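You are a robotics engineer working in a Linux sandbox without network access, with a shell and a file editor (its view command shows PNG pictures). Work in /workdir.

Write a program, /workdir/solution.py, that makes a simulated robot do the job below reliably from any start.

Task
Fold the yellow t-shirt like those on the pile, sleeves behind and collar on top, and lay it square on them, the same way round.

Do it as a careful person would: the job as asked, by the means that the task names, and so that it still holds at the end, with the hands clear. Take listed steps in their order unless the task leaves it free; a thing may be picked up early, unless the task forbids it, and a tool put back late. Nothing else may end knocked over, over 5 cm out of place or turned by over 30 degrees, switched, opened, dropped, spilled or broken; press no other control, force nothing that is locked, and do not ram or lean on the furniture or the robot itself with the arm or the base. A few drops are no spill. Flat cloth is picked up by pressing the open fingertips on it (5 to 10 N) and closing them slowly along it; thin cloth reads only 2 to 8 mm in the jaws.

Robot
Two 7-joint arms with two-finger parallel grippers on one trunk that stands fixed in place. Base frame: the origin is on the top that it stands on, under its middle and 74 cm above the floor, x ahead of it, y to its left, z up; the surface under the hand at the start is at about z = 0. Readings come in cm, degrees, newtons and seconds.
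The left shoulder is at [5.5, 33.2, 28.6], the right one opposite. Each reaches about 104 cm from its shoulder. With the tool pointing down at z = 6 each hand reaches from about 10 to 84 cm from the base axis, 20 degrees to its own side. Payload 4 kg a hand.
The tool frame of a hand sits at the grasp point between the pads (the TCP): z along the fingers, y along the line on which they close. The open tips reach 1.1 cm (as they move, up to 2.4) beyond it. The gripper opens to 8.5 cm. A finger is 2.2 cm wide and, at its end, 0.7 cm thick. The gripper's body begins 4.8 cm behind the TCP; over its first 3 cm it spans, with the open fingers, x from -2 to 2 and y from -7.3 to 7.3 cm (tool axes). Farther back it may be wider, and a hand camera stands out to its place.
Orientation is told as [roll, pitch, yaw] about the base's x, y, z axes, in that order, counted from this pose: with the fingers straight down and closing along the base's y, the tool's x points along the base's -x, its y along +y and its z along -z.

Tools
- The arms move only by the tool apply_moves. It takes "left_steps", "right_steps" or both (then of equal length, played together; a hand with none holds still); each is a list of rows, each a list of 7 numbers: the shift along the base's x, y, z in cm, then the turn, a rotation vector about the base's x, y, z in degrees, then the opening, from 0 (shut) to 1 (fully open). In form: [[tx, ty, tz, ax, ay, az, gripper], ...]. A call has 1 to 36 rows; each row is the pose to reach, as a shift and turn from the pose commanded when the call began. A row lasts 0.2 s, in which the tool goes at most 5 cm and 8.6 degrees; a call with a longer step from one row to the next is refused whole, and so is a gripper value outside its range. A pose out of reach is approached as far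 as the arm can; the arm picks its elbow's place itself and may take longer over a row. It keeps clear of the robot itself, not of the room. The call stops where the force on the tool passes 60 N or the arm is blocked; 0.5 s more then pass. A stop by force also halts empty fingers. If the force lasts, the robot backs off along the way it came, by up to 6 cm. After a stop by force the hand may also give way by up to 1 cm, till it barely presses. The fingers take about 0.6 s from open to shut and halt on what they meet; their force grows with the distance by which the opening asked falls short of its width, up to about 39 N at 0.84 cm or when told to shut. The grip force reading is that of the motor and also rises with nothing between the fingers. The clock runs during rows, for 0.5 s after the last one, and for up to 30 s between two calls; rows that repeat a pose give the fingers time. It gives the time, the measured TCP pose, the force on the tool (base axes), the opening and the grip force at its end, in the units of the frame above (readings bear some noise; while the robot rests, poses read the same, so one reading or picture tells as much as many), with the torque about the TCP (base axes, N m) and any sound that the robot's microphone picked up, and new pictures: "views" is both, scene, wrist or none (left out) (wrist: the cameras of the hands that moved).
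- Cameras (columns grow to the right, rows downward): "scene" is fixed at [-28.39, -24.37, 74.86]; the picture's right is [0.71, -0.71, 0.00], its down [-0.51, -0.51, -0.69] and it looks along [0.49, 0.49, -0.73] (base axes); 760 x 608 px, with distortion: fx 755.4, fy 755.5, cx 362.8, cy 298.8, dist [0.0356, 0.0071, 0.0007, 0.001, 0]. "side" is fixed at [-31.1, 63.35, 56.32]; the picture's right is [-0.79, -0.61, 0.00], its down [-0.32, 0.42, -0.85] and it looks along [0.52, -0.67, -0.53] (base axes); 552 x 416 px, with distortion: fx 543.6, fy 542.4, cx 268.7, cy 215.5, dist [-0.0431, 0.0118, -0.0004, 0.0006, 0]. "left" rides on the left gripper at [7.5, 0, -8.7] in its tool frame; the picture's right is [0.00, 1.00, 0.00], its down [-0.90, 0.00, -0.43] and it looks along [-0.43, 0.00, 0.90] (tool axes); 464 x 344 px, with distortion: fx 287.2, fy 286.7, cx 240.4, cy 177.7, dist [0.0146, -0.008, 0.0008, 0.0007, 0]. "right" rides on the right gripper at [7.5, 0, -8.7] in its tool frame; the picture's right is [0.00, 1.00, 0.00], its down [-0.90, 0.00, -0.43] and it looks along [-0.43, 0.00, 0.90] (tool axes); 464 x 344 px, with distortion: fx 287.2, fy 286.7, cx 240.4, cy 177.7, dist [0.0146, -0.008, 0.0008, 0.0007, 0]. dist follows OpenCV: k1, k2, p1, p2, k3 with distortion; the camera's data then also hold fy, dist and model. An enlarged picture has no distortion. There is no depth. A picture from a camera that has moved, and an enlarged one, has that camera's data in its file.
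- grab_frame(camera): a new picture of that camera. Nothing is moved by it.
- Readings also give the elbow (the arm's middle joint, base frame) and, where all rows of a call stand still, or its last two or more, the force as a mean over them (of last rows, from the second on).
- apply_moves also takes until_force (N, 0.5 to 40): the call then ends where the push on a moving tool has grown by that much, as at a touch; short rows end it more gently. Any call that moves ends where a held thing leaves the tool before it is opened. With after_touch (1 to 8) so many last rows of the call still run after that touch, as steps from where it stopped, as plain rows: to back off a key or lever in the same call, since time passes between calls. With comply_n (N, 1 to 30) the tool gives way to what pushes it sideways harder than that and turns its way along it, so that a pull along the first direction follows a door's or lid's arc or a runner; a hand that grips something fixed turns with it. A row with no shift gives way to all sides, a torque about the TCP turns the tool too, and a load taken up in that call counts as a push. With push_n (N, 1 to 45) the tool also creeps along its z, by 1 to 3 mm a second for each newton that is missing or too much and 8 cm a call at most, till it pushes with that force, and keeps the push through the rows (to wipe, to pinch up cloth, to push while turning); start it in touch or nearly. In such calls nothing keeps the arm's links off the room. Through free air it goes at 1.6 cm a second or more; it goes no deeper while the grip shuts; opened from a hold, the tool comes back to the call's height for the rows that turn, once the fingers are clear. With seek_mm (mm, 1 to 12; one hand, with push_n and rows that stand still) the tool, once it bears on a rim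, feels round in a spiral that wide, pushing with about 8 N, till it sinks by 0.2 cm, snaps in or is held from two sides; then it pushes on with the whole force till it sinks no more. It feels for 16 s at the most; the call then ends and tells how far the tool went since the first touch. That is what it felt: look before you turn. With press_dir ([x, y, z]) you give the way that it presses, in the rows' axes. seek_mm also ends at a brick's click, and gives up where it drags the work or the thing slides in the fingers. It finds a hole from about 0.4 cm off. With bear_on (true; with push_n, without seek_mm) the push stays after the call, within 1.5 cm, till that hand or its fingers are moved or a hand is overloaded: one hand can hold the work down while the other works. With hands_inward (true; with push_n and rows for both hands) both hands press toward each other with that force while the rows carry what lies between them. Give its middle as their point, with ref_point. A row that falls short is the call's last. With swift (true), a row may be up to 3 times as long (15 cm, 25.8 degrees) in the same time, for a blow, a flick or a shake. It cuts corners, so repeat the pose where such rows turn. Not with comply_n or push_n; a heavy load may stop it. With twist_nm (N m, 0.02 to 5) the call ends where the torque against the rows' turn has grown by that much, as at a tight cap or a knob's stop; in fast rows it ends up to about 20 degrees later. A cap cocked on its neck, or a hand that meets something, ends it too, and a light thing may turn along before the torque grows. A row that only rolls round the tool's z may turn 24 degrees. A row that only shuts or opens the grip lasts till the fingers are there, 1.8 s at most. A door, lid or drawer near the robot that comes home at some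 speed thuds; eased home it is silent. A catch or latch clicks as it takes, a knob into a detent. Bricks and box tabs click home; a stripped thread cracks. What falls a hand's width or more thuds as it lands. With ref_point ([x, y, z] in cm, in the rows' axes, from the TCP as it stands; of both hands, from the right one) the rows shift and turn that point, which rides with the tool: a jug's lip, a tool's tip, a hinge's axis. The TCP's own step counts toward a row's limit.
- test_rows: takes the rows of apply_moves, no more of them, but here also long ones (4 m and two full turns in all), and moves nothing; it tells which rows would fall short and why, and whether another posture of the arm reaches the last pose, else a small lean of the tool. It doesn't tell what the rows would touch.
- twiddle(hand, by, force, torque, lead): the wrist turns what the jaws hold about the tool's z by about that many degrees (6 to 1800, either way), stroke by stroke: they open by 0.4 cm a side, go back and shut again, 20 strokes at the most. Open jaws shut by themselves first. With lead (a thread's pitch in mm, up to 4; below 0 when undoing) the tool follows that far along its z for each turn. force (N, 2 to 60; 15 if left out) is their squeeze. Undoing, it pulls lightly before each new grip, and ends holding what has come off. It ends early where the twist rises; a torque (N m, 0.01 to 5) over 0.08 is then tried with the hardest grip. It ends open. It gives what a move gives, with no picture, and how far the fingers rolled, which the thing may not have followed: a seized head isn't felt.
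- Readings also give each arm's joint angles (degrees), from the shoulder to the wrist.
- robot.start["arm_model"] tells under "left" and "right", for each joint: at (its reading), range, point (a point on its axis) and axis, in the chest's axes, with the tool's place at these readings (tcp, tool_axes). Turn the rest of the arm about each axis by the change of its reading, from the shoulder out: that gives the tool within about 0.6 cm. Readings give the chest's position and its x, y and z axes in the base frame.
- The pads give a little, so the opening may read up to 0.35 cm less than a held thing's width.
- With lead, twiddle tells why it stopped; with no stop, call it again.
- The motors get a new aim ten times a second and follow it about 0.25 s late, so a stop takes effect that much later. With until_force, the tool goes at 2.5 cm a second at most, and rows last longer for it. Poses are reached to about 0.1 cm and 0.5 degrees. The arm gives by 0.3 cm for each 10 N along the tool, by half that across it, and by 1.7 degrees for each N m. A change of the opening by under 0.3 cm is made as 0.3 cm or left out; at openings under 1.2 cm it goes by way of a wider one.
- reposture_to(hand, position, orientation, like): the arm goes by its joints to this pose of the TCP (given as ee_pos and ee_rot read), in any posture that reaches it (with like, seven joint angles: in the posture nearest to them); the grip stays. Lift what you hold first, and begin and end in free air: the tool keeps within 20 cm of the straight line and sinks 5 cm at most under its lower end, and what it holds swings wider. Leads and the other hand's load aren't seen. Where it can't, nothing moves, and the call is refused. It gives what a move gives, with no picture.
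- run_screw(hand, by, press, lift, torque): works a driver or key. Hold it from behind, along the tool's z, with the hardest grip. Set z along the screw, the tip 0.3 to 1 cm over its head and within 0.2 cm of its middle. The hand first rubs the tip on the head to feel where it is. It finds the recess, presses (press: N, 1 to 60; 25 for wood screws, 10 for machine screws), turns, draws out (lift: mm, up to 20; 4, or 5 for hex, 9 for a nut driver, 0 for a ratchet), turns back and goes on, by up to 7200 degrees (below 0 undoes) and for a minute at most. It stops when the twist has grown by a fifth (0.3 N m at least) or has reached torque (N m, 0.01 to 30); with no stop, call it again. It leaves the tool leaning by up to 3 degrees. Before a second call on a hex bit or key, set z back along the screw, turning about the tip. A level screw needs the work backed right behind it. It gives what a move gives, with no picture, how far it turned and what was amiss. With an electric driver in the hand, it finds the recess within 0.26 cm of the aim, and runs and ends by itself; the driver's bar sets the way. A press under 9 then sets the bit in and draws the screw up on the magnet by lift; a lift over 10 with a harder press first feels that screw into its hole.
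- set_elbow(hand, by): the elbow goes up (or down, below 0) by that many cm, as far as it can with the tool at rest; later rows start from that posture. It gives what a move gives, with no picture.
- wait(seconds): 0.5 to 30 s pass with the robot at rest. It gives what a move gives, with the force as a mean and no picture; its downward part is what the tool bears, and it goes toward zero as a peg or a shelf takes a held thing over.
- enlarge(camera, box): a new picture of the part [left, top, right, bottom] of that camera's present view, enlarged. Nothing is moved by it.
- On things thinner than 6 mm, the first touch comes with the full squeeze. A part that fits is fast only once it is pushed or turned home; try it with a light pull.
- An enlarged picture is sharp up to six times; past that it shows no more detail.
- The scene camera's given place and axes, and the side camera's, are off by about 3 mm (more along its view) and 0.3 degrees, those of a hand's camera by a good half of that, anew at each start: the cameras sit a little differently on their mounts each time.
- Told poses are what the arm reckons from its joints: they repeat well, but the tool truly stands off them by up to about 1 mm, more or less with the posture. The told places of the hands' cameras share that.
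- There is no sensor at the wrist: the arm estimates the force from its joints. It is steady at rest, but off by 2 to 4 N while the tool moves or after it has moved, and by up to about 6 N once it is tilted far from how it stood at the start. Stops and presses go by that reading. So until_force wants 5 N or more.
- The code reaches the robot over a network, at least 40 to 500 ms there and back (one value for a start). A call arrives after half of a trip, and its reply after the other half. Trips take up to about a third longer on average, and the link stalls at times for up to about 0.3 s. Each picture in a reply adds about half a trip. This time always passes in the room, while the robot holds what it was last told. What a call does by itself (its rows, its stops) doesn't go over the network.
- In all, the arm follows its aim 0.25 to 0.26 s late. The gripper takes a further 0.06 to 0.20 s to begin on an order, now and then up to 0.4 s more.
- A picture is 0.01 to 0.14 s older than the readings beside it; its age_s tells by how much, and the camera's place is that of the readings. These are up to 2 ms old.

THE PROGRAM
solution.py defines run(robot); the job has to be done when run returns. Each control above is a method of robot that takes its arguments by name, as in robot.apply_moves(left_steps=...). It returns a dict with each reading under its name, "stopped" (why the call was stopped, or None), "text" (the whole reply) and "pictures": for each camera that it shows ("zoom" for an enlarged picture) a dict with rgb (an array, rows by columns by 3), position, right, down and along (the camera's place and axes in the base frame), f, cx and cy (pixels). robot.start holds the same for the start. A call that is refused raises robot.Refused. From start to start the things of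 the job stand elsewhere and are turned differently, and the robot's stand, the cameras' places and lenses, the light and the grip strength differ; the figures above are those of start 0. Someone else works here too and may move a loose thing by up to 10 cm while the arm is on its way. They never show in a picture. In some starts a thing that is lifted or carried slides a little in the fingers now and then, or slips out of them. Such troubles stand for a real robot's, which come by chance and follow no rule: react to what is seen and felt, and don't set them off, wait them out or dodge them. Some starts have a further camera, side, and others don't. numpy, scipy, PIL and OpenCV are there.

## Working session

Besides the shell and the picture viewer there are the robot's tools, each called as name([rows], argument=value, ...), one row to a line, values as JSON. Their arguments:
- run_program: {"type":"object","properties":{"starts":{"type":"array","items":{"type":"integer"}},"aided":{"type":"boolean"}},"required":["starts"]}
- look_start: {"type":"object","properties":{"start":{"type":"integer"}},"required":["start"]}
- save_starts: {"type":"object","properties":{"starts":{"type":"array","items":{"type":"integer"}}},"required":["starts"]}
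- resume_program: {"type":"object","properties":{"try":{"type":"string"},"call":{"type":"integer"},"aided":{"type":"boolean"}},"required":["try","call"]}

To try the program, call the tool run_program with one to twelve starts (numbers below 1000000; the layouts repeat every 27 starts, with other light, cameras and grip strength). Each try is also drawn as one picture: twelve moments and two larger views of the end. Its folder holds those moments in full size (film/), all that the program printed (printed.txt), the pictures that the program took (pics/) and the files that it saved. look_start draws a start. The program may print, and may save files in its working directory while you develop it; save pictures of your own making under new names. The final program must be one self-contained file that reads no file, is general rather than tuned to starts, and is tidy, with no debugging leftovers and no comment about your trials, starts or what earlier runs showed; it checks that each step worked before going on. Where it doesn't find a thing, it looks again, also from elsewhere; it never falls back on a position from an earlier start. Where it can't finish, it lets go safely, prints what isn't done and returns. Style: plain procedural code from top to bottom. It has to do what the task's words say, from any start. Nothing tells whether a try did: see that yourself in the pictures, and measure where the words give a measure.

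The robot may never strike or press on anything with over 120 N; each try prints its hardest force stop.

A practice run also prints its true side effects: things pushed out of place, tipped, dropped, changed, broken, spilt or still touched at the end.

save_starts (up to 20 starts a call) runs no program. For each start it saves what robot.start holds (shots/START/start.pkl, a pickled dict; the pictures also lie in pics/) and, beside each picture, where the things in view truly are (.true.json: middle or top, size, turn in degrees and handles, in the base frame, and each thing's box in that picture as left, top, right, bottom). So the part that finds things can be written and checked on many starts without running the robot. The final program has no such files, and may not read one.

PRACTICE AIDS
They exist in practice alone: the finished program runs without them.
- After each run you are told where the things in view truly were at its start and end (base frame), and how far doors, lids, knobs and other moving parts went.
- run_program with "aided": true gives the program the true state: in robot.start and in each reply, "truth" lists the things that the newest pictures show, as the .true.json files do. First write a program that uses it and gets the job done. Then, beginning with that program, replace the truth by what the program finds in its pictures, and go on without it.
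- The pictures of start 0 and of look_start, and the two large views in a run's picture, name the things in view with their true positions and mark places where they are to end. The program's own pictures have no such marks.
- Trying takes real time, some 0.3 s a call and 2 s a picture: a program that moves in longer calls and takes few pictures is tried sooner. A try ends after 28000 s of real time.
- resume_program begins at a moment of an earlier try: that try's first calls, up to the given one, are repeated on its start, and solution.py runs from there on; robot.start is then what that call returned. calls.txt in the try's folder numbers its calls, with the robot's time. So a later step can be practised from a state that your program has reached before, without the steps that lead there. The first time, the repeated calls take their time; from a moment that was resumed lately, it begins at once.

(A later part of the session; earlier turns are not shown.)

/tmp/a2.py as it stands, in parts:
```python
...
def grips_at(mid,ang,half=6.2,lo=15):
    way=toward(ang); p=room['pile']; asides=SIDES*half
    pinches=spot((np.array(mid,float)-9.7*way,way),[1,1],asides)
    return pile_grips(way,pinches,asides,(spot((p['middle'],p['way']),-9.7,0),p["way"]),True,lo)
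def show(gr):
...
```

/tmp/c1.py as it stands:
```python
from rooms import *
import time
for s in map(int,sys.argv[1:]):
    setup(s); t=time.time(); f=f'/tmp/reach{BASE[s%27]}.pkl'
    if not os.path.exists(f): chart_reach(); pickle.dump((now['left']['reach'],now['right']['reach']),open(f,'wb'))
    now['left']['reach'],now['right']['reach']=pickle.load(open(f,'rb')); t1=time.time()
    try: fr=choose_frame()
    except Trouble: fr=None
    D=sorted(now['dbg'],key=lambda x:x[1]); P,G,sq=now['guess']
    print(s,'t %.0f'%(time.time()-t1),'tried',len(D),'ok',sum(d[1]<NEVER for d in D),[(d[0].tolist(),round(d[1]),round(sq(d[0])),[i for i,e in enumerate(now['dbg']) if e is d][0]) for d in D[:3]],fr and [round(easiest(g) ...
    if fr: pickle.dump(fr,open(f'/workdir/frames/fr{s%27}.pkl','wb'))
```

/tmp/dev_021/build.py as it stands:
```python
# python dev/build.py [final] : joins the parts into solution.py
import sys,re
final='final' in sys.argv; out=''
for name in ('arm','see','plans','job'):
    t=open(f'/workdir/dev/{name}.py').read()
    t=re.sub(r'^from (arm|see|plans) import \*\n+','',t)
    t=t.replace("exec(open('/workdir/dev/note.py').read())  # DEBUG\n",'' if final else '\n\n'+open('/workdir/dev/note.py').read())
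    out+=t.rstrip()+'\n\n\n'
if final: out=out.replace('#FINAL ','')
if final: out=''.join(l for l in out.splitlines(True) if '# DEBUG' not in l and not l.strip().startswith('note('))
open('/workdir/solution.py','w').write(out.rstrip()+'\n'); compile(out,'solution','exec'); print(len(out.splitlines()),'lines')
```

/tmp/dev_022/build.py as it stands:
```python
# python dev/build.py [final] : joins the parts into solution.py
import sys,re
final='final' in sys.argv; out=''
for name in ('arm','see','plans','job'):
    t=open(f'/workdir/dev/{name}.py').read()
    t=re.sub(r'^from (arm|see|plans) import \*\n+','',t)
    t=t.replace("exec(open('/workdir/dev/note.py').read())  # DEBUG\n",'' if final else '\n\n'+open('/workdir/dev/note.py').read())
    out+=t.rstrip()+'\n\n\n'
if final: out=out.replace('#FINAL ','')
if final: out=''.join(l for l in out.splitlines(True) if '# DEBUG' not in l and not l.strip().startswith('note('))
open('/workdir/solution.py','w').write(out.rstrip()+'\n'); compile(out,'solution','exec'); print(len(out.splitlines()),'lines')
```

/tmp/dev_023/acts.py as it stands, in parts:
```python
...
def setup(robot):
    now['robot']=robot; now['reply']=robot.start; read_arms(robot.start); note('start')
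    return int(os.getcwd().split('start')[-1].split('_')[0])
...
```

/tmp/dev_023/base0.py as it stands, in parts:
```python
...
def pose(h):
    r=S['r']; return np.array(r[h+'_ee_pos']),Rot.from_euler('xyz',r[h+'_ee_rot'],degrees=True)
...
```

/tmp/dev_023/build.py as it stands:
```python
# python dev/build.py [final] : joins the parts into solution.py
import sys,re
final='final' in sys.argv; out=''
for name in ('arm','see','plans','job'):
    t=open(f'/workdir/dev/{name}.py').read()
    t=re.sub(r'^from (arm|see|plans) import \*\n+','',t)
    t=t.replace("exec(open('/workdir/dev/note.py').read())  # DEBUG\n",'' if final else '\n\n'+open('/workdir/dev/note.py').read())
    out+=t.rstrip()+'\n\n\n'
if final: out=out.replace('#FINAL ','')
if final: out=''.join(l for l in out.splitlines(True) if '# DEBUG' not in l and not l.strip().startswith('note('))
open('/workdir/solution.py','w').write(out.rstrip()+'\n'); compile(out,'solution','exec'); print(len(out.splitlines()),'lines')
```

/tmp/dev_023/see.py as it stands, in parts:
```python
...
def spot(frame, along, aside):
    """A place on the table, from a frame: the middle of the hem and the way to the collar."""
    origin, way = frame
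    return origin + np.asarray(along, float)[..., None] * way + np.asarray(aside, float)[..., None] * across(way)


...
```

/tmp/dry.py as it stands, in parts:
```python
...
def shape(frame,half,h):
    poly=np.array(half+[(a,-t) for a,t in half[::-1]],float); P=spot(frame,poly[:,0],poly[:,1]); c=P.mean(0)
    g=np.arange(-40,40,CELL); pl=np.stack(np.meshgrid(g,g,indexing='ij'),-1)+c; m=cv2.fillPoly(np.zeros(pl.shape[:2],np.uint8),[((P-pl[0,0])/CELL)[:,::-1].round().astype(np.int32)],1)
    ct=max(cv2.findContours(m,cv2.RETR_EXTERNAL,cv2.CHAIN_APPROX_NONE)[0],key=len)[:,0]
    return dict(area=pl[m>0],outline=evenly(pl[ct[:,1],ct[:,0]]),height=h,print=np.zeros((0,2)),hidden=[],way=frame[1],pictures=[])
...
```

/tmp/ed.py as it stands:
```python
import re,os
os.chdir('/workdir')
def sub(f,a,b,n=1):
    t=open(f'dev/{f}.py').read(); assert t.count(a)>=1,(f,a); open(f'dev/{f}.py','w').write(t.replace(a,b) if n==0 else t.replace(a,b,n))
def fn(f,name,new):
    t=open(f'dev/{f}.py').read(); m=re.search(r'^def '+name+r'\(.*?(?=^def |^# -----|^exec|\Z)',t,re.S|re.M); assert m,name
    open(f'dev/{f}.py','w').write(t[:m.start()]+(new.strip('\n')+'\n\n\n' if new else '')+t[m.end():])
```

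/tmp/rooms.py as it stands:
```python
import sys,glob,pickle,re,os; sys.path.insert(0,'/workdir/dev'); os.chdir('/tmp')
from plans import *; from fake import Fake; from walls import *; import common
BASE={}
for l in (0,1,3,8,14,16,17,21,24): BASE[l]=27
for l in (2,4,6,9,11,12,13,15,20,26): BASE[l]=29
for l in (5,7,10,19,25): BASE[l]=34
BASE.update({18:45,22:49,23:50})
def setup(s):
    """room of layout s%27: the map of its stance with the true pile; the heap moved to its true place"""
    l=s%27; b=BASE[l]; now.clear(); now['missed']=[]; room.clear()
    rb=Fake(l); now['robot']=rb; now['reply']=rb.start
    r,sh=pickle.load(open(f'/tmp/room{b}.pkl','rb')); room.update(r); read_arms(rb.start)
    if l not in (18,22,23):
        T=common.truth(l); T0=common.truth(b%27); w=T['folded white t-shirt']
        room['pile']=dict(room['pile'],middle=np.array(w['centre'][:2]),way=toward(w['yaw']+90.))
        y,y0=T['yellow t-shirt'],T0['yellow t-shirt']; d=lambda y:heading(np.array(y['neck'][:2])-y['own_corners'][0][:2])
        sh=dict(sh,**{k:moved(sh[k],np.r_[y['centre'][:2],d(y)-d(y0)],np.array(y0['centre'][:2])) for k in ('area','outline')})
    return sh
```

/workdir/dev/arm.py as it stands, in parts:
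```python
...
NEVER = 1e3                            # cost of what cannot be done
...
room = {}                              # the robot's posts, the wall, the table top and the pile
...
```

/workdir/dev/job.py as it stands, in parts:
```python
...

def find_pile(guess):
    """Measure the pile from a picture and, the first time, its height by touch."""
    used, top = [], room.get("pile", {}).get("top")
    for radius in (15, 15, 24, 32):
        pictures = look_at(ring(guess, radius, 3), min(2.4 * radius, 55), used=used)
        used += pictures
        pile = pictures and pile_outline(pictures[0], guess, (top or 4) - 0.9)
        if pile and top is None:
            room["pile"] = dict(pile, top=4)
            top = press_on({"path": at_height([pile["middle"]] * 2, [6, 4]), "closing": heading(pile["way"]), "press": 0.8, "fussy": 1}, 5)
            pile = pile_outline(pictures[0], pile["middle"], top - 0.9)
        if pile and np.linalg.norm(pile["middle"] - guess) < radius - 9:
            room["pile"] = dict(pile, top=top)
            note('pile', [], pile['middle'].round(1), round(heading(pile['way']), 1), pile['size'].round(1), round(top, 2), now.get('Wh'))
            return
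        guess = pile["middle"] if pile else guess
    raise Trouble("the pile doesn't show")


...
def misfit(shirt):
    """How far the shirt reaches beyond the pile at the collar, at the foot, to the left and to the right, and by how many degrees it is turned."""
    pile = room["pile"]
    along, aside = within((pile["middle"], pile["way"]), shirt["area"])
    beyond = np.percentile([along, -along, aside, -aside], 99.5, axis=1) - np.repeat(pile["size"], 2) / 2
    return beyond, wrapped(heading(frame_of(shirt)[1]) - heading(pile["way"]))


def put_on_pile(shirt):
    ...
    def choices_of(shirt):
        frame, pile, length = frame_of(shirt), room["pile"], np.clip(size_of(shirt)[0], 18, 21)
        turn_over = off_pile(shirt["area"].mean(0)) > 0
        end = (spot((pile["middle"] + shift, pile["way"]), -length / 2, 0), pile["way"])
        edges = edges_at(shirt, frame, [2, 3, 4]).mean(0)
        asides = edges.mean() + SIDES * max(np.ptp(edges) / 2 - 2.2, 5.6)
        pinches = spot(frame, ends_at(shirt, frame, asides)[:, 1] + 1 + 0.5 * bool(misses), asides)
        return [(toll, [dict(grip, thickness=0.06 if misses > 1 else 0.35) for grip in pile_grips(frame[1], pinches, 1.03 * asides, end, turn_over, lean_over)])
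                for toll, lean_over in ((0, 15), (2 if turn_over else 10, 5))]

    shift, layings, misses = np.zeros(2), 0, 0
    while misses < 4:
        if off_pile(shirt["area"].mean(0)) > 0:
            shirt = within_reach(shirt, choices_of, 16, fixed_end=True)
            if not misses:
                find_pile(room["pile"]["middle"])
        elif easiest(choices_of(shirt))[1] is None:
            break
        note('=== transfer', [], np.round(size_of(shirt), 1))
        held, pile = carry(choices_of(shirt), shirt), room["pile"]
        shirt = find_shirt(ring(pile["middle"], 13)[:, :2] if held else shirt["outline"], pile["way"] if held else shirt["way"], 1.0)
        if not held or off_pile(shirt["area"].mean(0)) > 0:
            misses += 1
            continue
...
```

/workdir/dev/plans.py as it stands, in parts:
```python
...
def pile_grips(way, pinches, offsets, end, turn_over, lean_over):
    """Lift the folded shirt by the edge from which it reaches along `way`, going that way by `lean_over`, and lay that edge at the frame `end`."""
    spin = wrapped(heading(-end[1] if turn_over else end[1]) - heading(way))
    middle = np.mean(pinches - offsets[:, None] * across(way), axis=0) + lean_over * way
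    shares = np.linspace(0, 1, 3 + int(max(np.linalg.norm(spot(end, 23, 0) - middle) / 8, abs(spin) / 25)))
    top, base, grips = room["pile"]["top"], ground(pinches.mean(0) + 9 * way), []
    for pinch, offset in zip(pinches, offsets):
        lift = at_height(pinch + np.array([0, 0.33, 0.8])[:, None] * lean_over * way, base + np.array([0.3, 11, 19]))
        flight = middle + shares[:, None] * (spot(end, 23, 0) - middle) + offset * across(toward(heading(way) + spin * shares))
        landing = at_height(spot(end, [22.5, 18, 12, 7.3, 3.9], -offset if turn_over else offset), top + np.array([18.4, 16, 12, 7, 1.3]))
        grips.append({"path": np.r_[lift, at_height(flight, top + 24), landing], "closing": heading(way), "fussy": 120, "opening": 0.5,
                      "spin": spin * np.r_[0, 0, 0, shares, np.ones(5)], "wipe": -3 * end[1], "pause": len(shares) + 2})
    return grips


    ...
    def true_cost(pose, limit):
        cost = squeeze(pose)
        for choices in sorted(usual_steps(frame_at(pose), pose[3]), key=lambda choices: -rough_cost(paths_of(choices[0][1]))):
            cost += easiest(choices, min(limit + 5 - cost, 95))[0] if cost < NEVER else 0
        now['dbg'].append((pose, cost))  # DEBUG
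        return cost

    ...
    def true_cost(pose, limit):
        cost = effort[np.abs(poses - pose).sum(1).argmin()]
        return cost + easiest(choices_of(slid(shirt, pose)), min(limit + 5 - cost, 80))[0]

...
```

```bash
cd /workdir; python - <<'E'
import sys; sys.path.insert(0,'/tmp')
from ed import *
sub('job','''        end = (spot((pile["middle"] + shift, pile["way"]), -length / 2, 0), pile["way"])
''','''        inset = 1 + 0.5 * bool(misses) if turn_over else max(misfit(shirt)[0][1] + 0.7, 1)        # on the pile, the pinch has to lie within its edge
        end = (spot((pile["middle"] + shift, pile["way"]), inset - 1 - length / 2, 0), pile["way"])
''')
sub('job','[:, 1] + 1 + 0.5 * bool(misses), asides)','[:, 1] + inset, asides)')
sub('job','''            if not misses:
                find_pile(''','''            find_pile(''')
E
cd /tmp; export OMP_NUM_THREADS=1 OPENBLAS_NUM_THREADS=1; mkdir -p old_frames; mv /workdir/frames/fr*.pkl old_frames/; (python c1.py 0 3 12 17 > c1a.txt 2>&1 &) ; python c1.py 1 8 14 9 > c1b.txt 2>&1; sleep 45; cat c1a.txt c1b.txt
```

```text
0 t 61 tried 56 ok 4 [([-29.0, 25.0, 60.0, 6.0], 49, 0, 25), ([-27.0, 17.0, 330.0, 6.0], 50, 1, 1), ([-25.0, 19.0, 60.0, 6.0], 53, 2, 18)] [11, 10, 10, 9, 8]
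3 t 61 tried 52 ok 6 [([-25.0, 19.0, 52.5, 6.0], 46, 0, 10), ([-29.0, 25.0, 60.0, 6.0], 49, 0, 27), ([-27.0, 17.0, 330.0, 6.0], 50, 1, 1)] [9, 13, 7, 4, 13]
12 t 105 tried 200 ok 3 [([25.0, 1.0, 217.5, 6.0], 186, 73, 49), ([-17.0, 33.0, 37.5, 6.0], 190, 37, 101), ([25.0, 1.0, 217.5, 9.5], 206, 67, 37)] [11, 10, 64, 4, 24]
17 t 54 tried 49 ok 5 [([-25.0, 19.0, 52.5, 6.0], 45, 0, 10), ([-29.0, 25.0, 60.0, 6.0], 48, 0, 27), ([-27.0, 17.0, 330.0, 6.0], 48, 1, 1)] [9, 12, 7, 3, 13]
1 t 59 tried 52 ok 4 [([-25.0, 21.0, 60.0, 6.0], 47, 0, 21), ([-27.0, 17.0, 330.0, 6.0], 50, 1, 1), ([-25.0, 19.0, 60.0, 6.0], 53, 2, 17)] [11, 10, 11, 4, 11]
8 t 59 tried 53 ok 4 [([-29.0, 25.0, 60.0, 6.0], 47, 0, 25), ([-27.0, 17.0, 330.0, 6.0], 48, 1, 1), ([-25.0, 19.0, 60.0, 6.0], 50, 2, 18)] [11, 10, 10, 9, 8]
14 t 64 tried 56 ok 5 [([-29.0, 25.0, 60.0, 6.0], 49, 0, 26), ([-27.0, 23.0, 60.0, 9.5], 50, 2, 55), ([-27.0, 17.0, 330.0, 6.0], 50, 1, 1)] [11, 10, 10, 9, 8]
9 t 71 tried 108 ok 2 [([25.0, -3.0, 60.0, 6.0], 70, 9, 2), ([23.0, -5.0, 60.0, 6.0], 83, 6, 0), ([-15.0, 29.0, 105.0, 6.0], 1000, 0, 96)] [15, 11, 8, 14, 14]
```

```bash
cd /tmp; export OMP_NUM_THREADS=1 OPENBLAS_NUM_THREADS=1; (python c1.py 21 24 22 > c1a.txt 2>&1; python dry.py 0 3 9 22 >> c1a.txt 2>&1) & (python c1.py 15 20 > c1b.txt 2>&1; python dry.py 1 14 17 21 24 20 >> c1b.txt 2>&1) ; wait; cat c1a.txt c1b.txt
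```

```text
21 t 58 tried 53 ok 4 [([-29.0, 25.0, 60.0, 6.0], 47, 0, 25), ([-27.0, 17.0, 330.0, 6.0], 48, 1, 1), ([-25.0, 19.0, 60.0, 6.0], 50, 2, 18)] [11, 10, 10, 9, 8]
24 t 59 tried 53 ok 4 [([-29.0, 25.0, 60.0, 6.0], 47, 0, 25), ([-27.0, 17.0, 330.0, 6.0], 48, 1, 1), ([-25.0, 19.0, 60.0, 6.0], 50, 2, 18)] [11, 10, 10, 9, 8]
22 t 27 tried 200 ok 1 [([-15.0, -23.0, 322.5, 9.5], 284, 36, 149), ([-15.0, -27.0, 90.0, 6.0], 1000, 0, 8), ([-15.0, -33.0, 262.5, 6.0], 1000, 0, 117)] [88, 56, 40, 25, 39]
0 0 33s 95 hops 
     slide plan 10.8 4.3 [-15.  10.   0.] [-29.  18. 135.] 3.0 | plan 1.9 | plan 6.3 | plan 10.8 | plan 7.5 | plan 8.4 | plan 9.9 | slide plan 39.6 6.9 [-25.  33.   0.] [-17.  13. 150.] 4.7 | plan 2.2 | slide plan 32.1 5.3 [-17.  13.   0.] [-13.  11.  15.] 2.2 | plan 1.2 | plan 26.8 | RESULT [0.  0.4 0.2 0.2] 0 [19.4 17.7]
3 3 43s 106 hops 
     slide plan 14.3 3.7 [-15.  13.   0.] [-27.  17. 135.] 5.0 | plan 2.0 | plan 10.2 | plan 8.6 | plan 12.6 | plan 3.2 | plan 7.3 | slide plan 39.8 6.1 [-19.  26.   0.] [-11.  12. 165.] 2.3 | plan 2.2 | slide plan 38.2 6.6 [-11.  12.   0.] [-19.  18.   0.] 2.3 | plan 1.7 | NO WAY | plan 2.0 | plan 31.4 | RESULT [-0.   0.3  0.2  0.3] 0 [19.3 17.8]
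9 9 16s 69 hops 
     slide plan 9.0 2.5 [  8. -15.   0.] [  32.    7. -180.] 2.2 | plan 1.7 | plan 6.5 | plan 15.8 | plan 15.7 | plan 14.7 | plan 7.4 | slide plan 9.4 5.3 [29.  5.  0.] [  25.  -11. -165.] 1.7 | plan 0.4 | plan 3.9 | RESULT [0.1 0.5 0.3 0.3] 0 [19.4 17.7]
Not done: the hands can't reach
22 22 30s 22 hops [29s t=67.8] TROUBLE the hands can't reach 
     slide plan 51.6 6.3 [ 14. -13.   0.] [-24. -13. -60.] 1.5 | plan 2.0 | slide plan 49.4 4.3 [-24. -13.   0.] [-24. -13.   0.] 7.2 | plan 45.1 | plan 1000.0
15 t 47 tried 58 ok 2 [([25.0, -3.0, 60.0, 6.0], 50, 0, 0), ([25.0, -5.0, 60.0, 6.0], 52, 4, 1), ([21.0, 7.0, 307.5, 6.0], 1001, 1, 41)] [12, 11, 8, 14, 6]
20 t 67 tried 80 ok 3 [([25.0, -5.0, 60.0, 6.0], 60, 8, 2), ([23.0, -5.0, 60.0, 6.0], 75, 3, 1), ([27.0, -3.0, 210.0, 6.0], 99, 13, 0)] [16, 12, 7, 11, 6]
1 1 39s 103 hops 
     slide plan 11.8 2.9 [-18.  10.   0.] [-24.  22. 150.] 5.5 | plan 1.5 | plan 8.8 | plan 12.9 | plan 10.7 | plan 3.6 | plan 10.2 | slide plan 38.0 6.5 [-21.  29.   0.] [-13.  11. 165.] 1.9 | plan 3.0 | slide plan 36.4 4.9 [-13.  11.   0.] [-13.  11.   0.] 2.2 | plan 31.5 | RESULT [0.  0.4 0.2 0.3] 0 [19.5 17.8]
14 14 21s 80 hops 
     slide plan 11.6 4.3 [-12.  12.   0.] [-32.  22. 150.] 2.4 | plan 3.1 | NO WAY | plan 7.0 | plan 10.8 | plan 7.5 | plan 8.4 | plan 9.9 | slide plan 24.0 8.7 [-25.  33.   0.] [ -25.   15. -180.] 9.1 | plan 2.2 | plan 15.1 | RESULT [-0.   0.3  0.3  0.2] 0 [19.3 17.8]
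17 17 26s 71 hops 
     slide plan 13.7 3.8 [-13.  10.   0.] [-25.  18. 120.] 2.0 | plan 2.0 | plan 10.2 | plan 9.0 | plan 12.6 | plan 3.2 | plan 7.3 | slide plan 28.4 8.6 [-19.  26.   0.] [-23.  22. 165.] 10.3 | plan 2.7 | plan 20.0 | RESULT [-0.   0.3  0.2  0.2] 0 [19.3 17.7]
21 21 35s 96 hops 
     slide plan 11.8 4.2 [-13.  12.   0.] [-31.  20. 150.] 3.5 | plan 2.3 | plan 7.6 | plan 10.8 | plan 7.5 | plan 8.4 | plan 9.9 | slide plan 40.1 6.7 [-25.  33.   0.] [-13.  11. 165.] 1.9 | plan 4.6 | slide plan 38.3 4.9 [-13.  11.   0.] [-13.  11.   0.] 2.2 | plan 33.3 | RESULT [0.  0.4 0.2 0.1] 0 [19.5 17.6]
24 24 32s 109 hops 
     slide plan 9.5 4.1 [-19.  13.   0.] [-29.  19. 135.] 7.6 | plan 1.1 | plan 5.4 | plan 10.6 | plan 7.5 | plan 8.4 | plan 9.9 | slide plan 36.0 6.5 [-25.  33.   0.] [-13.  11. 165.] 1.9 | plan 4.6 | slide plan 30.8 5.0 [-13.  11.   0.] [-15.  11.   0.] 2.2 | plan 1.5 | plan 25.8 | RESULT [-0.1  0.4  0.2  0.2] 0 [19.4 17.7]
20 20 17s 51 hops 
     slide plan 9.6 2.3 [  7. -15.   0.] [ 33.   5. 165.] 1.7 | plan 0.7 | plan 8.0 | plan 19.6 | plan 6.7 | plan 11.9 | plan 7.2 | slide plan 9.4 4.7 [29.  3.  0.] [ 21.  -5. 135.] 3.0 | plan 0.2 | plan 4.8 | RESULT [0.1 0.5 0.3 0.4] 0 [19.3 17.8]
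```

```bash
cd /workdir; python - <<'E'
import sys; sys.path.insert(0,'/tmp')
from ed import *
fn('plans','best_pose','''
def best_pose(poses, guesses, true_cost, tries):
    """Try the poses with the lowest guessed costs, passing over the neighbours of poor ones, then step on from the best while that pays."""
    def apart(pose):
        return np.linalg.norm(poses[:, :2] - pose[:2], axis=1) + np.abs(poses[:, 2] - pose[2]) / 3 + np.abs(poses[:, 3:] - pose[3:]).sum(1)

    best, guesses = (NEVER, None), guesses.copy()
    for tried in range(tries):
        i = guesses.argmin()
        if guesses[i] >= NEVER or tried > 8 + best[0] ** 2 / 50:
            break
        cost = true_cost(poses[i], best[0])
        best = min(best, (cost, poses[i]), key=lambda pair: pair[0])
        guesses += (6 if cost > best[0] + 5 or cost >= NEVER else 1.5) * np.exp(-(apart(poses[i]) / 7) ** 2)
        guesses[i] = NEVER
    steps = np.array([(0, 0, 8, 0), (0, 0, 23, 0), (4, 0, 0, 0), (0, 4, 0, 0), (2, 2, 0, 0), (2, -2, 0, 0)])[:, :poses.shape[1]]
    before = NEVER
    while best[0] < before - 0.5:
        before = best[0]
        for step in np.r_[steps, -steps]:
            i = apart(best[1] + step).argmin()
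            if guesses[i] < NEVER:
                guesses[i] = NEVER
                best = min(best, (true_cost(poses[i], best[0]), poses[i]), key=lambda pair: pair[0])
    return best
''')
E
cd /tmp; export OMP_NUM_THREADS=1 OPENBLAS_NUM_THREADS=1; (python dry.py 0 3 9 21 > c1a.txt 2>&1; python c1.py 22 >> c1a.txt) & (python dry.py 1 14 17 24 > c1b.txt 2>&1; python c1.py 12 >> c1b.txt) ; wait; cat c1a.txt c1b.txt
```

```text
0 0 27s 102 hops 
     slide plan 10.0 3.4 [-15.  10.   0.] [-25.  24. 135.] 3.0 | plan 2.0 | plan 6.4 | plan 10.6 | plan 7.5 | plan 8.4 | plan 9.9 | slide plan 18.4 7.9 [-25.  33.   0.] [ -17.   15. -180.] 7.4 | plan 2.9 | plan 10.3 | RESULT [0.  0.4 0.2 0.2] 0 [19.4 17.7]
3 3 31s 74 hops 
     slide plan 14.3 3.7 [-15.  13.   0.] [-27.  17. 135.] 5.0 | plan 2.0 | plan 10.2 | plan 8.6 | plan 12.6 | plan 3.2 | plan 7.3 | slide plan 27.6 7.6 [-19.  26.   0.] [-13.  10. 195.] 2.0 | plan 4.2 | plan 20.2 | RESULT [-0.   0.3  0.2  0.3] 0 [19.3 17.8]
9 9 21s 59 hops 
     slide plan 9.0 2.5 [  8. -15.   0.] [ 32.   7. 180.] 2.2 | plan 0.8 | plan 7.0 | plan 15.8 | plan 15.7 | plan 14.7 | plan 7.4 | slide plan 9.8 5.3 [29.  5.  0.] [ 29.  -5. 180.] 2.7 | plan 0.2 | plan 4.7 | RESULT [0.1 0.5 0.3 0.3] 0 [19.4 17.7]
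21 21 32s 109 hops 
     slide plan 10.8 2.6 [-13.  12.   0.] [-25.  32. 150.] 3.5 | plan 3.5 | plan 8.6 | plan 10.8 | plan 7.5 | plan 8.4 | plan 9.9 | slide plan 28.9 8.0 [-25.  33.   0.] [-17.  15. 180.] 7.4 | plan 1.7 | plan 20.8 | RESULT [0.  0.4 0.2 0.1] 0 [19.5 17.6]
22 t 30 tried 212 ok 2 [([-15.0, -23.0, 330.0, 9.5], 265, 49, 200), ([-15.0, -23.0, 322.5, 9.5], 284, 36, 145), ([-15.0, -27.0, 90.0, 6.0], 1000, 0, 8)] [64, 50, 47, 15, 40]
1 1 30s 93 hops 
     slide plan 11.5 3.3 [-18.  10.   0.] [-26.  20. 150.] 5.5 | plan 1.5 | plan 8.1 | plan 12.9 | plan 10.7 | plan 3.6 | plan 10.2 | slide plan 29.5 8.3 [-21.  29.   0.] [-17.  11. 195.] 4.5 | plan 3.1 | plan 21.1 | RESULT [0.  0.4 0.2 0.3] 0 [19.5 17.8]
14 14 22s 115 hops 
     slide plan 11.0 3.5 [-12.  12.   0.] [-24.  26. 135.] 2.4 | plan 3.2 | plan 7.2 | plan 10.8 | plan 7.5 | plan 8.4 | plan 9.9 | slide plan 19.6 8.0 [-25.  33.   0.] [ -17.   15. -180.] 7.4 | plan 2.9 | plan 11.4 | RESULT [-0.   0.3  0.3  0.2] 0 [19.3 17.8]
17 17 30s 70 hops 
     slide plan 13.7 4.3 [-13.  10.   0.] [-23.  16. 105.] 2.0 | plan 1.7 | plan 9.6 | plan 8.6 | plan 12.6 | plan 3.2 | plan 7.3 | slide plan 19.3 8.3 [-19.  26.   0.] [ -19.   18. -180.] 10.3 | plan 2.8 | plan 11.1 | RESULT [-0.   0.3  0.2  0.2] 0 [19.3 17.7]
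24 24 27s 96 hops 
     slide plan 9.8 3.3 [-19.  13.   0.] [-27.  25. 135.] 7.6 | plan 1.5 | plan 6.5 | plan 10.6 | plan 7.5 | plan 8.4 | plan 9.9 | slide plan 27.2 8.1 [-25.  33.   0.] [-17.  11. 195.] 4.5 | plan 2.9 | plan 19.0 | RESULT [-0.1  0.4  0.2  0.2] 0 [19.4 17.7]
12 t 94 tried 211 ok 3 [([25.0, 1.0, 217.5, 6.0], 186, 73, 49), ([-17.0, 33.0, 37.5, 6.0], 190, 37, 101), ([25.0, 1.0, 217.5, 9.5], 206, 67, 37)] [11, 10, 64, 4, 24]
```

```bash
cd /tmp; export OMP_NUM_THREADS=1 OPENBLAS_NUM_THREADS=1; grep -h -A1 '=== transfer' d_start{21,24,1,3}/log.txt | grep plan | cut -c1-200; cat > a4.py <<'E'
from a2 import *
for l,mid,ang in ((21,(-17,15),240),(24,(-17,11),255)):
    setup(l); print(l,mid,ang,room['pile']['middle']); gr=grips_at(mid,ang,lo=5,half=6.8); show(gr); show([dict(g,fussy=1000) for g in gr])
E
python a4.py
```

```text
[30s t=273.2] plan 20.8 {'right': ([-6.7, 18.7, 0.3], [-0.15, 0.09, -0.98], 0), 'left': ([-18.2, 25.4, 0.3], [0.17, -0.04, -0.98], 15)} 
[26s t=248.8] plan 19.0 {'right': ([-8.0, 17.1, 0.3], [-0.33, 0.09, -0.94], 0), 'left': ([-20.9, 20.6, 0.3], [0.17, -0.04, -0.98], 0)} 
[28s t=240.4] plan 21.1 {'right': ([-8.0, 17.1, 0.3], [-0.33, 0.09, -0.94], 0), 'left': ([-20.9, 20.6, 0.3], [0.17, 0.0, -0.98], 15)} 
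[29s t=204.0] plan 20.2 {'right': ([-4.2, 15.2, 0.3], [-0.16, 0.07, -0.98], 0), 'left': ([-16.4, 20.4, 0.3], [0.16, -0.07, -0.98], 0)} 
21 (-17, 15) 240 [22. -4.]
cost 19.9 path 0.0
  right skew 0
    x  [-7 -8 -9 -9 -3  2  8 14 20 26 31 37 36 32 27 22 19]
    y  [ 19  18  16  15  12  10   7   4   2  -1  -3  -5  -6  -7  -9 -11 -12]
    lean along [ 0  0  0  0  1  2  2  3  4  5  5  6  6  6  6 16 16]
    lean aside [-10 -10 -10 -10 -10 -10 -10  -9  -9  -9  -8  -8  -8  -8  -8   0   0]
    clear [ 5.2  5.   4.1  3.9  3.6  4.8  8.6 13.6 14.9 15.2 14.7 12.4 12.9 16.1 15.4 15.3 10.4]
  left skew 15
    x  [-19 -19 -21 -21 -15  -8  -1   5  12  18  25  32  31  27  22  17  14]
    y  [26 25 22 22 20 18 16 15 13 11  9  7  7  5  3  1  0]
    lean along [ -3  -3  -3   9  -3 -16 -16 -17 -17 -17 -17 -29 -19 -19  -8  -8   3]
    lean aside [10 10 10 10  9  7  6  4  3  2  0  3 10 10  6  6  2]
    clear [6.3 7.5 7.4 7.4 6.2 5.6 3.8 2.9 3.  4.6 7.  7.  7.  7.  7.  6.1 2. ]
  apart [3.5 3.6 6.1 9.4 9.2 9.1 8.9 8.7 8.5 8.3 8.1 8.9 9.5 9.5 8.6 7.7 4.9]
cost 20.3 path 0.0
  right skew 0
    x  [-7 -8 -9 -9 -3  2  8 14 20 26 31 37 36 32 27 22 19]
    y  [ 19  18  16  15  12  10   7   4   2  -1  -3  -5  -6  -7  -9 -11 -12]
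    lean along [ 0  0  0  0  1  2  2  3  4  5  5  6  6  6  6 16 16]
    lean aside [-10 -10 -10 -10 -10 -10 -10  -9  -9  -9  -8  -8  -8  -8  -8   0   0]
    clear [ 5.2  5.   4.1  3.9  3.6  4.8  8.6 13.6 14.9 15.2 14.7 12.4 12.9 16.1 15.4 15.3 10.4]
  left skew 0
    x  [-19 -19 -21 -21 -15  -8  -1   5  12  18  25  32  31  27  22  17  14]
    y  [26 25 22 22 20 18 16 15 13 11  9  7  7  5  3  1  0]
    lean along [  0   0   0   0  -1 -13 -14 -23 -25 -15 -26 -28 -28 -27 -27 -16  -4]
    lean aside [10 10 10 10 10  8  7 13 11  3  7 16 16  5  5  0 -4]
    clear [6.3 7.5 7.4 7.4 4.9 6.5 3.  3.4 3.8 3.5 5.8 4.2 7.  7.  7.1 4.9 0.9]
  apart [ 3.9  4.2  6.9  6.8  9.8  9.7  9.6 10.   9.9  8.7  9.6 10.1 10.1  9.2  9.2  7.3  4.8]
24 (-17, 11) 255 [23.2 -0.1]
cost 18.1 path 0.0
  right skew 0
    x  [-8 -9 -9 -9 -3  3  9 15 21 26 32 38 38 34 29 25 22]
    y  [18 16 14 13 11 10  9  7  6  4  3  2  2 -1 -4 -7 -9]
    lean along [ 0  0  8  8  9 10 11 12 13 13 14  3  3  3  3  3 14]
    lean aside [-20 -20 -11 -11 -11 -10  -9  -8  -7  -6  -5  -8  -8  -8  -8  -8  -3]
    clear [ 5.4  5.5  4.5  4.8  4.4  6.9 11.1 13.3 10.1  6.8  3.6  7.1  7.6 12.  17.  16.9 10.6]
  left skew 0
    x  [-21 -22 -22 -23 -16 -10  -3   3  10  17  23  30  30  26  21  17  15]
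    y  [21 20 17 16 16 16 15 15 15 14 14 13 13 10  7  4  2]
    lean along [  0   0  12  12  11  -2  -8 -15 -20 -20 -17 -27 -27 -17 -17 -17  -7]
    lean aside [10 10  7  7  8 10 20  8 -4 -6  4  9  9  3  3  3 -4]
    clear [6.3 7.5 7.5 7.4 3.5 3.9 5.  3.2 6.6 7.1 3.2 4.6 7.1 7.1 7.1 5.  1.3]
  apart [ 4.5  4.4  3.7  4.1  8.4  9.8 10.3  9.6  6.2  3.3  7.2  9.7  9.7  8.5  8.5  8.5  5.3]
cost 18.1 path 0.0
  right skew 0
    x  [-8 -9 -9 -9 -3  3  9 15 21 26 32 38 38 34 29 25 22]
    y  [18 16 14 13 11 10  9  7  6  4  3  2  2 -1 -4 -7 -9]
    lean along [ 0  0  8  8  9 10 11 12 13 13 14  3  3  3  3  3 14]
    lean aside [-20 -20 -11 -11 -11 -10  -9  -8  -7  -6  -5  -8  -8  -8  -8  -8  -3]
    clear [ 5.4  5.5  4.5  4.8  4.4  6.9 11.1 13.3 10.1  6.8  3.6  7.1  7.6 12.  17.  16.9 10.6]
  left skew 0
    x  [-21 -22 -22 -23 -16 -10  -3   3  10  17  23  30  30  26  21  17  15]
    y  [21 20 17 16 16 16 15 15 15 14 14 13 13 10  7  4  2]
    lean along [  0   0  12  12  11  -2  -8 -15 -20 -20 -17 -27 -27 -17 -17 -17  -7]
    lean aside [10 10  7  7  8 10 20  8 -4 -6  4  9  9  3  3  3 -4]
    clear [6.3 7.5 7.5 7.4 3.5 3.9 5.  3.2 6.6 7.1 3.2 4.6 7.1 7.1 7.1 5.  1.3]
  apart [ 4.5  4.4  3.7  4.1  8.4  9.8 10.3  9.6  6.2  3.3  7.2  9.7  9.7  8.5  8.5  8.5  5.3]
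```

```bash
cd /workdir; sed -i 's/"fussy": 120, "opening": 0.5/"fussy": 200, "opening": 0.5/' dev/plans.py; python dev/build.py; ls frames
```

```text
1570 lines
fr0.pkl
fr1.pkl
fr12.pkl
fr14.pkl
fr15.pkl
fr17.pkl
fr20.pkl
fr21.pkl
fr22.pkl
fr24.pkl
fr3.pkl
fr8.pkl
fr9.pkl
reach645.pkl
```

run_program(starts=[648,649,651,662,665,669,672,657,663,668,660,670], aided=true)

```text
start 648: the program ran to its end; ended at 688 s after 242 calls; force stops 0; side effects: none; picture: runs/027_start648/film.png
truly, at the start (base frame, cm): yellow t-shirt middle [-14.4, 10.9, 2.3], its own corners (two of the hem, then the upper outer ends) [[-19.4, 3.3, 0.2], [-10.3, 4.0, 1.5], [-4.3, 8.4, 1.1], [-23.9, 15.8, 0.1]], the middle of its top edge [-4.3, 16.0, 1.4], 24% lying open; folded white t-shirt middle [24.2, -2.7, 3.0], turned -53.0 degrees; folded teal t-shirt middle [24.3, -2.1, 1.0], turned -55.0 degrees
truly, at the end (base frame, cm): yellow t-shirt middle [24.2, -3.3, 5.4], its own corners (two of the hem, then the upper outer ends) [[23.6, 7.5, 4.3], [31.9, -3.5, 4.7], [32.9, -5.1, 5.3], [29.5, -0.6, 4.5]], the middle of its top edge [32.7, 3.2, 3.9], 31% lying open; folded white t-shirt middle [24.2, -2.7, 3.0], turned -53.0 degrees; folded teal t-shirt middle [24.3, -2.1, 1.0], turned -55.0 degrees

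start 649: the program ran to its end; ended at 584 s after 222 calls; force stops 0; side effects: none; picture: runs/027_start649/film.png
truly, at the start (base frame, cm): yellow t-shirt middle [-18.1, 10.8, 2.3], its own corners (two of the hem, then the upper outer ends) [[-22.9, 3.1, 0.2], [-13.8, 4.0, 1.5], [-7.9, 8.7, 1.1], [-27.8, 15.4, 0.1]], the middle of its top edge [-8.2, 16.2, 1.4], 24% lying open; folded white t-shirt middle [22.4, -3.3, 3.0], turned -63.0 degrees; folded teal t-shirt middle [22.4, -2.9, 1.0], turned -66.0 degrees
truly, at the end (base frame, cm): yellow t-shirt middle [23.2, -3.1, 5.4], its own corners (two of the hem, then the upper outer ends) [[27.1, 7.5, 3.0], [30.7, -6.3, 4.3], [25.6, -1.6, 5.3], [30.4, -3.4, 5.1]], the middle of its top edge [31.4, 2.5, 2.9], 30% lying open; folded white t-shirt middle [22.4, -3.3, 3.0], turned -63.0 degrees; folded teal t-shirt middle [22.4, -2.9, 1.0], turned -66.0 degrees

start 651: the program ran to its end; ended at 594 s after 199 calls; force stops 0; side effects: none; picture: runs/027_start651/film.png
truly, at the start (base frame, cm): yellow t-shirt middle [-14.7, 13.8, 2.3], its own corners (two of the hem, then the upper outer ends) [[-20.4, 6.7, 0.2], [-11.2, 6.5, 1.5], [-4.8, 10.4, 1.1], [-23.7, 19.6, 0.1]], the middle of its top edge [-4.2, 17.9, 1.4], 24% lying open; folded white t-shirt middle [22.4, -3.6, 3.0], turned -65.0 degrees; folded teal t-shirt middle [22.4, -3.2, 1.0], turned -68.0 degrees
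truly, at the end (base frame, cm): yellow t-shirt middle [-20.6, 26.6, 1.2], its own corners (two of the hem, then the upper outer ends) [[-13.6, 34.5, 0.3], [-19.7, 36.9, 0.5], [-17.7, 26.6, 1.8], [-18.7, 29.1, 1.0]], the middle of its top edge [-16.7, 34.9, 0.2], 27% lying open; folded white t-shirt middle [22.4, -3.6, 3.0], turned -65.0 degrees; folded teal t-shirt middle [22.4, -3.2, 1.0], turned -68.0 degrees
truly, parts that move: door turns from 0 (shut) to 100 (open) degrees: 0 at the start, 0 to 0 on the way, 0 at the end
Not done: the hands can't reach

start 662: the program ran to its end; ended at 472 s after 185 calls; force stops 0; side effects: none; picture: runs/027_start662/film.png
truly, at the start (base frame, cm): yellow t-shirt middle [-11.8, 12.6, 2.3], its own corners (two of the hem, then the upper outer ends) [[-17.7, 5.7, 0.2], [-8.5, 5.2, 1.5], [-2.0, 9.0, 1.1], [-20.7, 18.6, 0.1]], the middle of its top edge [-1.2, 16.4, 1.4], 24% lying open; folded white t-shirt middle [24.1, -3.2, 3.0], turned -33.0 degrees; folded teal t-shirt middle [23.7, -2.3, 1.0], turned -36.0 degrees
truly, at the end (base frame, cm): yellow t-shirt middle [24.8, -2.8, 5.4], its own corners (two of the hem, then the upper outer ends) [[25.3, 8.2, 4.2], [32.8, -1.7, 4.6], [24.3, 2.3, 5.8], [29.7, -1.4, 6.2]], the middle of its top edge [30.7, 5.0, 3.0], 29% lying open; folded white t-shirt middle [24.1, -3.2, 3.0], turned -33.0 degrees; folded teal t-shirt middle [23.7, -2.3, 1.0], turned -36.0 degrees

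start 665: the program ran to its end; ended at 619 s after 252 calls; force stops 0; side effects: none; picture: runs/027_start665/film.png
truly, at the start (base frame, cm): yellow t-shirt middle [-13.0, 10.9, 2.3], its own corners (two of the hem, then the upper outer ends) [[-18.3, 3.5, 0.2], [-9.1, 3.8, 1.5], [-3.0, 8.1, 1.1], [-22.4, 16.1, 0.1]], the middle of its top edge [-2.8, 15.6, 1.4], 24% lying open; folded white t-shirt middle [25.2, -3.1, 3.0], turned -42.0 degrees; folded teal t-shirt middle [25.2, -2.3, 1.0], turned -44.0 degrees
truly, at the end (base frame, cm): yellow t-shirt middle [25.1, -3.1, 5.4], its own corners (two of the hem, then the upper outer ends) [[21.0, 6.6, 2.5], [32.6, -2.7, 4.6], [25.8, 2.2, 4.5], [30.6, -0.2, 5.7]], the middle of its top edge [32.0, 5.5, 2.6], 32% lying open; folded white t-shirt middle [25.2, -3.1, 3.0], turned -42.0 degrees; folded teal t-shirt middle [25.2, -2.3, 1.0], turned -44.0 degrees

start 669: the program ran to its end; ended at 493 s after 189 calls; force stops 0; side effects: none; picture: runs/027_start669/film.png
truly, at the start (base frame, cm): yellow t-shirt middle [-13.1, 13.0, 2.3], its own corners (two of the hem, then the upper outer ends) [[-18.8, 5.9, 0.2], [-9.6, 5.7, 1.5], [-3.3, 9.6, 1.1], [-22.2, 18.7, 0.1]], the middle of its top edge [-2.7, 17.1, 1.4], 24% lying open; folded white t-shirt middle [22.0, -4.0, 3.0], turned -68.0 degrees; folded teal t-shirt middle [22.0, -3.6, 1.0], turned -70.0 degrees
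truly, at the end (base frame, cm): yellow t-shirt middle [22.3, -4.1, 5.3], its own corners (two of the hem, then the upper outer ends) [[26.2, 6.3, 3.9], [28.7, -7.8, 4.4], [24.8, -1.4, 4.5], [28.9, -0.2, 4.2]], the middle of its top edge [32.4, -0.8, 2.3], 33% lying open; folded white t-shirt middle [22.0, -4.0, 3.0], turned -68.0 degrees; folded teal t-shirt middle [22.0, -3.6, 1.0], turned -70.0 degrees

start 672: the program ran to its end; ended at 759 s after 284 calls; force stops 0; side effects: none; picture: runs/027_start672/film.png
truly, at the start (base frame, cm): yellow t-shirt middle [-18.5, 13.4, 2.3], its own corners (two of the hem, then the upper outer ends) [[-23.4, 5.7, 0.2], [-14.3, 6.5, 1.5], [-8.3, 11.2, 1.1], [-28.2, 18.0, 0.1]], the middle of its top edge [-8.6, 18.7, 1.4], 24% lying open; folded white t-shirt middle [23.2, -0.1, 3.0], turned -55.0 degrees; folded teal t-shirt middle [23.2, 0.5, 1.0], turned -58.0 degrees
truly, at the end (base frame, cm): yellow t-shirt middle [24.0, -0.2, 5.5], its own corners (two of the hem, then the upper outer ends) [[24.8, 9.6, 4.6], [30.2, -1.8, 4.7], [30.8, -0.1, 4.2], [30.1, 1.1, 5.4]], the middle of its top edge [32.0, 6.0, 2.0], 30% lying open; folded white t-shirt middle [23.2, -0.1, 3.0], turned -55.0 degrees; folded teal t-shirt middle [23.2, 0.5, 1.0], turned -58.0 degrees

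start 657: the program ran to its end; ended at 552 s after 222 calls; force stops 0; side effects: none; picture: runs/027_start657/film.png
truly, at the start (base frame, cm): yellow t-shirt middle [8.5, -14.7, 2.3], its own corners (two of the hem, then the upper outer ends) [[3.9, -22.5, 0.2], [12.9, -21.4, 1.5], [18.7, -16.6, 1.1], [-1.4, -10.4, 0.1]], the middle of its top edge [18.2, -9.1, 1.4], 24% lying open; folded white t-shirt middle [43.6, -20.8, 3.0], turned -31.0 degrees; folded teal t-shirt middle [43.2, -19.8, 1.0], turned -34.0 degrees
truly, at the end (base frame, cm): yellow t-shirt middle [44.2, -21.6, 5.5], its own corners (two of the hem, then the upper outer ends) [[41.9, -13.2, 4.8], [52.3, -21.8, 4.2], [41.5, -16.9, 6.2], [49.8, -20.1, 5.9]], the middle of its top edge [50.7, -12.8, 2.4], 29% lying open; folded white t-shirt middle [43.6, -20.8, 3.0], turned -31.0 degrees; folded teal t-shirt middle [43.2, -19.8, 1.0], turned -34.0 degrees

start 663: the program ran to its end; ended at 584 s after 212 calls; force stops 0; side effects: none; picture: runs/027_start663/film.png
truly, at the start (base frame, cm): yellow t-shirt middle [4.6, -13.9, 2.3], its own corners (two of the hem, then the upper outer ends) [[0.4, -22.0, 0.2], [9.4, -20.4, 1.5], [14.9, -15.3, 1.1], [-5.4, -10.0, 0.1]], the middle of its top edge [14.1, -7.9, 1.4], 24% lying open; folded white t-shirt middle [43.3, -24.2, 3.0], turned -24.0 degrees; folded teal t-shirt middle [42.8, -23.3, 1.0], turned -27.0 degrees
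truly, at the end (base frame, cm): yellow t-shirt middle [43.2, -24.7, 5.4], its own corners (two of the hem, then the upper outer ends) [[34.6, -19.6, 1.2], [50.7, -22.7, 5.5], [41.0, -20.6, 4.5], [47.6, -21.6, 5.9]], the middle of its top edge [48.5, -14.8, 2.8], 33% lying open; folded white t-shirt middle [43.4, -24.2, 3.0], turned -24.0 degrees; folded teal t-shirt middle [42.8, -23.3, 1.0], turned -27.0 degrees

start 668: the program ran to its end; ended at 521 s after 190 calls; force stops 0; side effects: none; picture: runs/027_start668/film.png
truly, at the start (base frame, cm): yellow t-shirt middle [6.8, -14.3, 2.3], its own corners (two of the hem, then the upper outer ends) [[2.3, -22.2, 0.2], [11.4, -20.9, 1.5], [17.0, -16.0, 1.1], [-3.1, -10.1, 0.1]], the middle of its top edge [16.4, -8.5, 1.4], 24% lying open; folded white t-shirt middle [43.9, -24.0, 3.0], turned -65.0 degrees; folded teal t-shirt middle [44.0, -23.6, 1.0], turned -68.0 degrees
truly, at the end (base frame, cm): yellow t-shirt middle [43.1, -24.8, 5.4], its own corners (two of the hem, then the upper outer ends) [[42.6, -12.7, 2.4], [47.4, -28.4, 4.2], [48.1, -30.7, 4.2], [49.1, -23.2, 4.3]], the middle of its top edge [53.8, -20.0, 3.1], 34% lying open; folded white t-shirt middle [43.9, -24.0, 3.0], turned -65.0 degrees; folded teal t-shirt middle [44.0, -23.6, 1.0], turned -68.0 degrees

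start 660: the program ran to its end; ended at 601 s after 245 calls; force stops 0; side effects: none; picture: runs/027_start660/film.png
truly, at the start (base frame, cm): yellow t-shirt middle [12.7, -13.3, 2.3], its own corners (two of the hem, then the upper outer ends) [[7.2, -20.6, 0.2], [16.3, -20.5, 1.5], [22.6, -16.4, 1.1], [3.4, -7.9, 0.1]], the middle of its top edge [23.0, -8.9, 1.4], 24% lying open; folded white t-shirt middle [36.6, -18.2, 3.0], turned -77.0 degrees; folded teal t-shirt middle [36.4, -17.8, 1.0], turned -80.0 degrees
truly, at the end (base frame, cm): yellow t-shirt middle [36.0, -18.2, 5.7], its own corners (two of the hem, then the upper outer ends) [[41.2, -9.4, 4.5], [42.2, -22.7, 4.2], [39.4, -24.3, 6.8], [40.5, -19.9, 7.2]], the middle of its top edge [44.5, -14.4, 4.7], 29% lying open; folded white t-shirt middle [36.6, -18.2, 3.0], turned -77.0 degrees; folded teal t-shirt middle [36.4, -17.8, 1.0], turned -80.0 degrees

start 670: the program ran to its end; ended at 289 s after 114 calls; force stops 0; side effects: tee is still touched; picture: runs/027_start670/film.png
truly, at the start (base frame, cm): yellow t-shirt middle [13.5, -12.7, 2.3], its own corners (two of the hem, then the upper outer ends) [[22.0, -9.5, 0.2], [14.2, -4.6, 1.5], [6.7, -4.8, 1.1], [18.4, -22.2, 0.1]], the middle of its top edge [2.4, -10.9, 1.4], 24% lying open
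truly, at the end (base frame, cm): yellow t-shirt middle [-6.2, -24.3, 0.7], its own corners (two of the hem, then the upper outer ends) [[-28.9, -30.3, 0.2], [-15.4, -4.1, 0.5], [11.2, -10.0, 1.1], [-9.4, -45.0, 0.5]], the middle of its top edge [-4.2, -23.4, 0.6], 70% lying open
Not done: the hands can't reach
```

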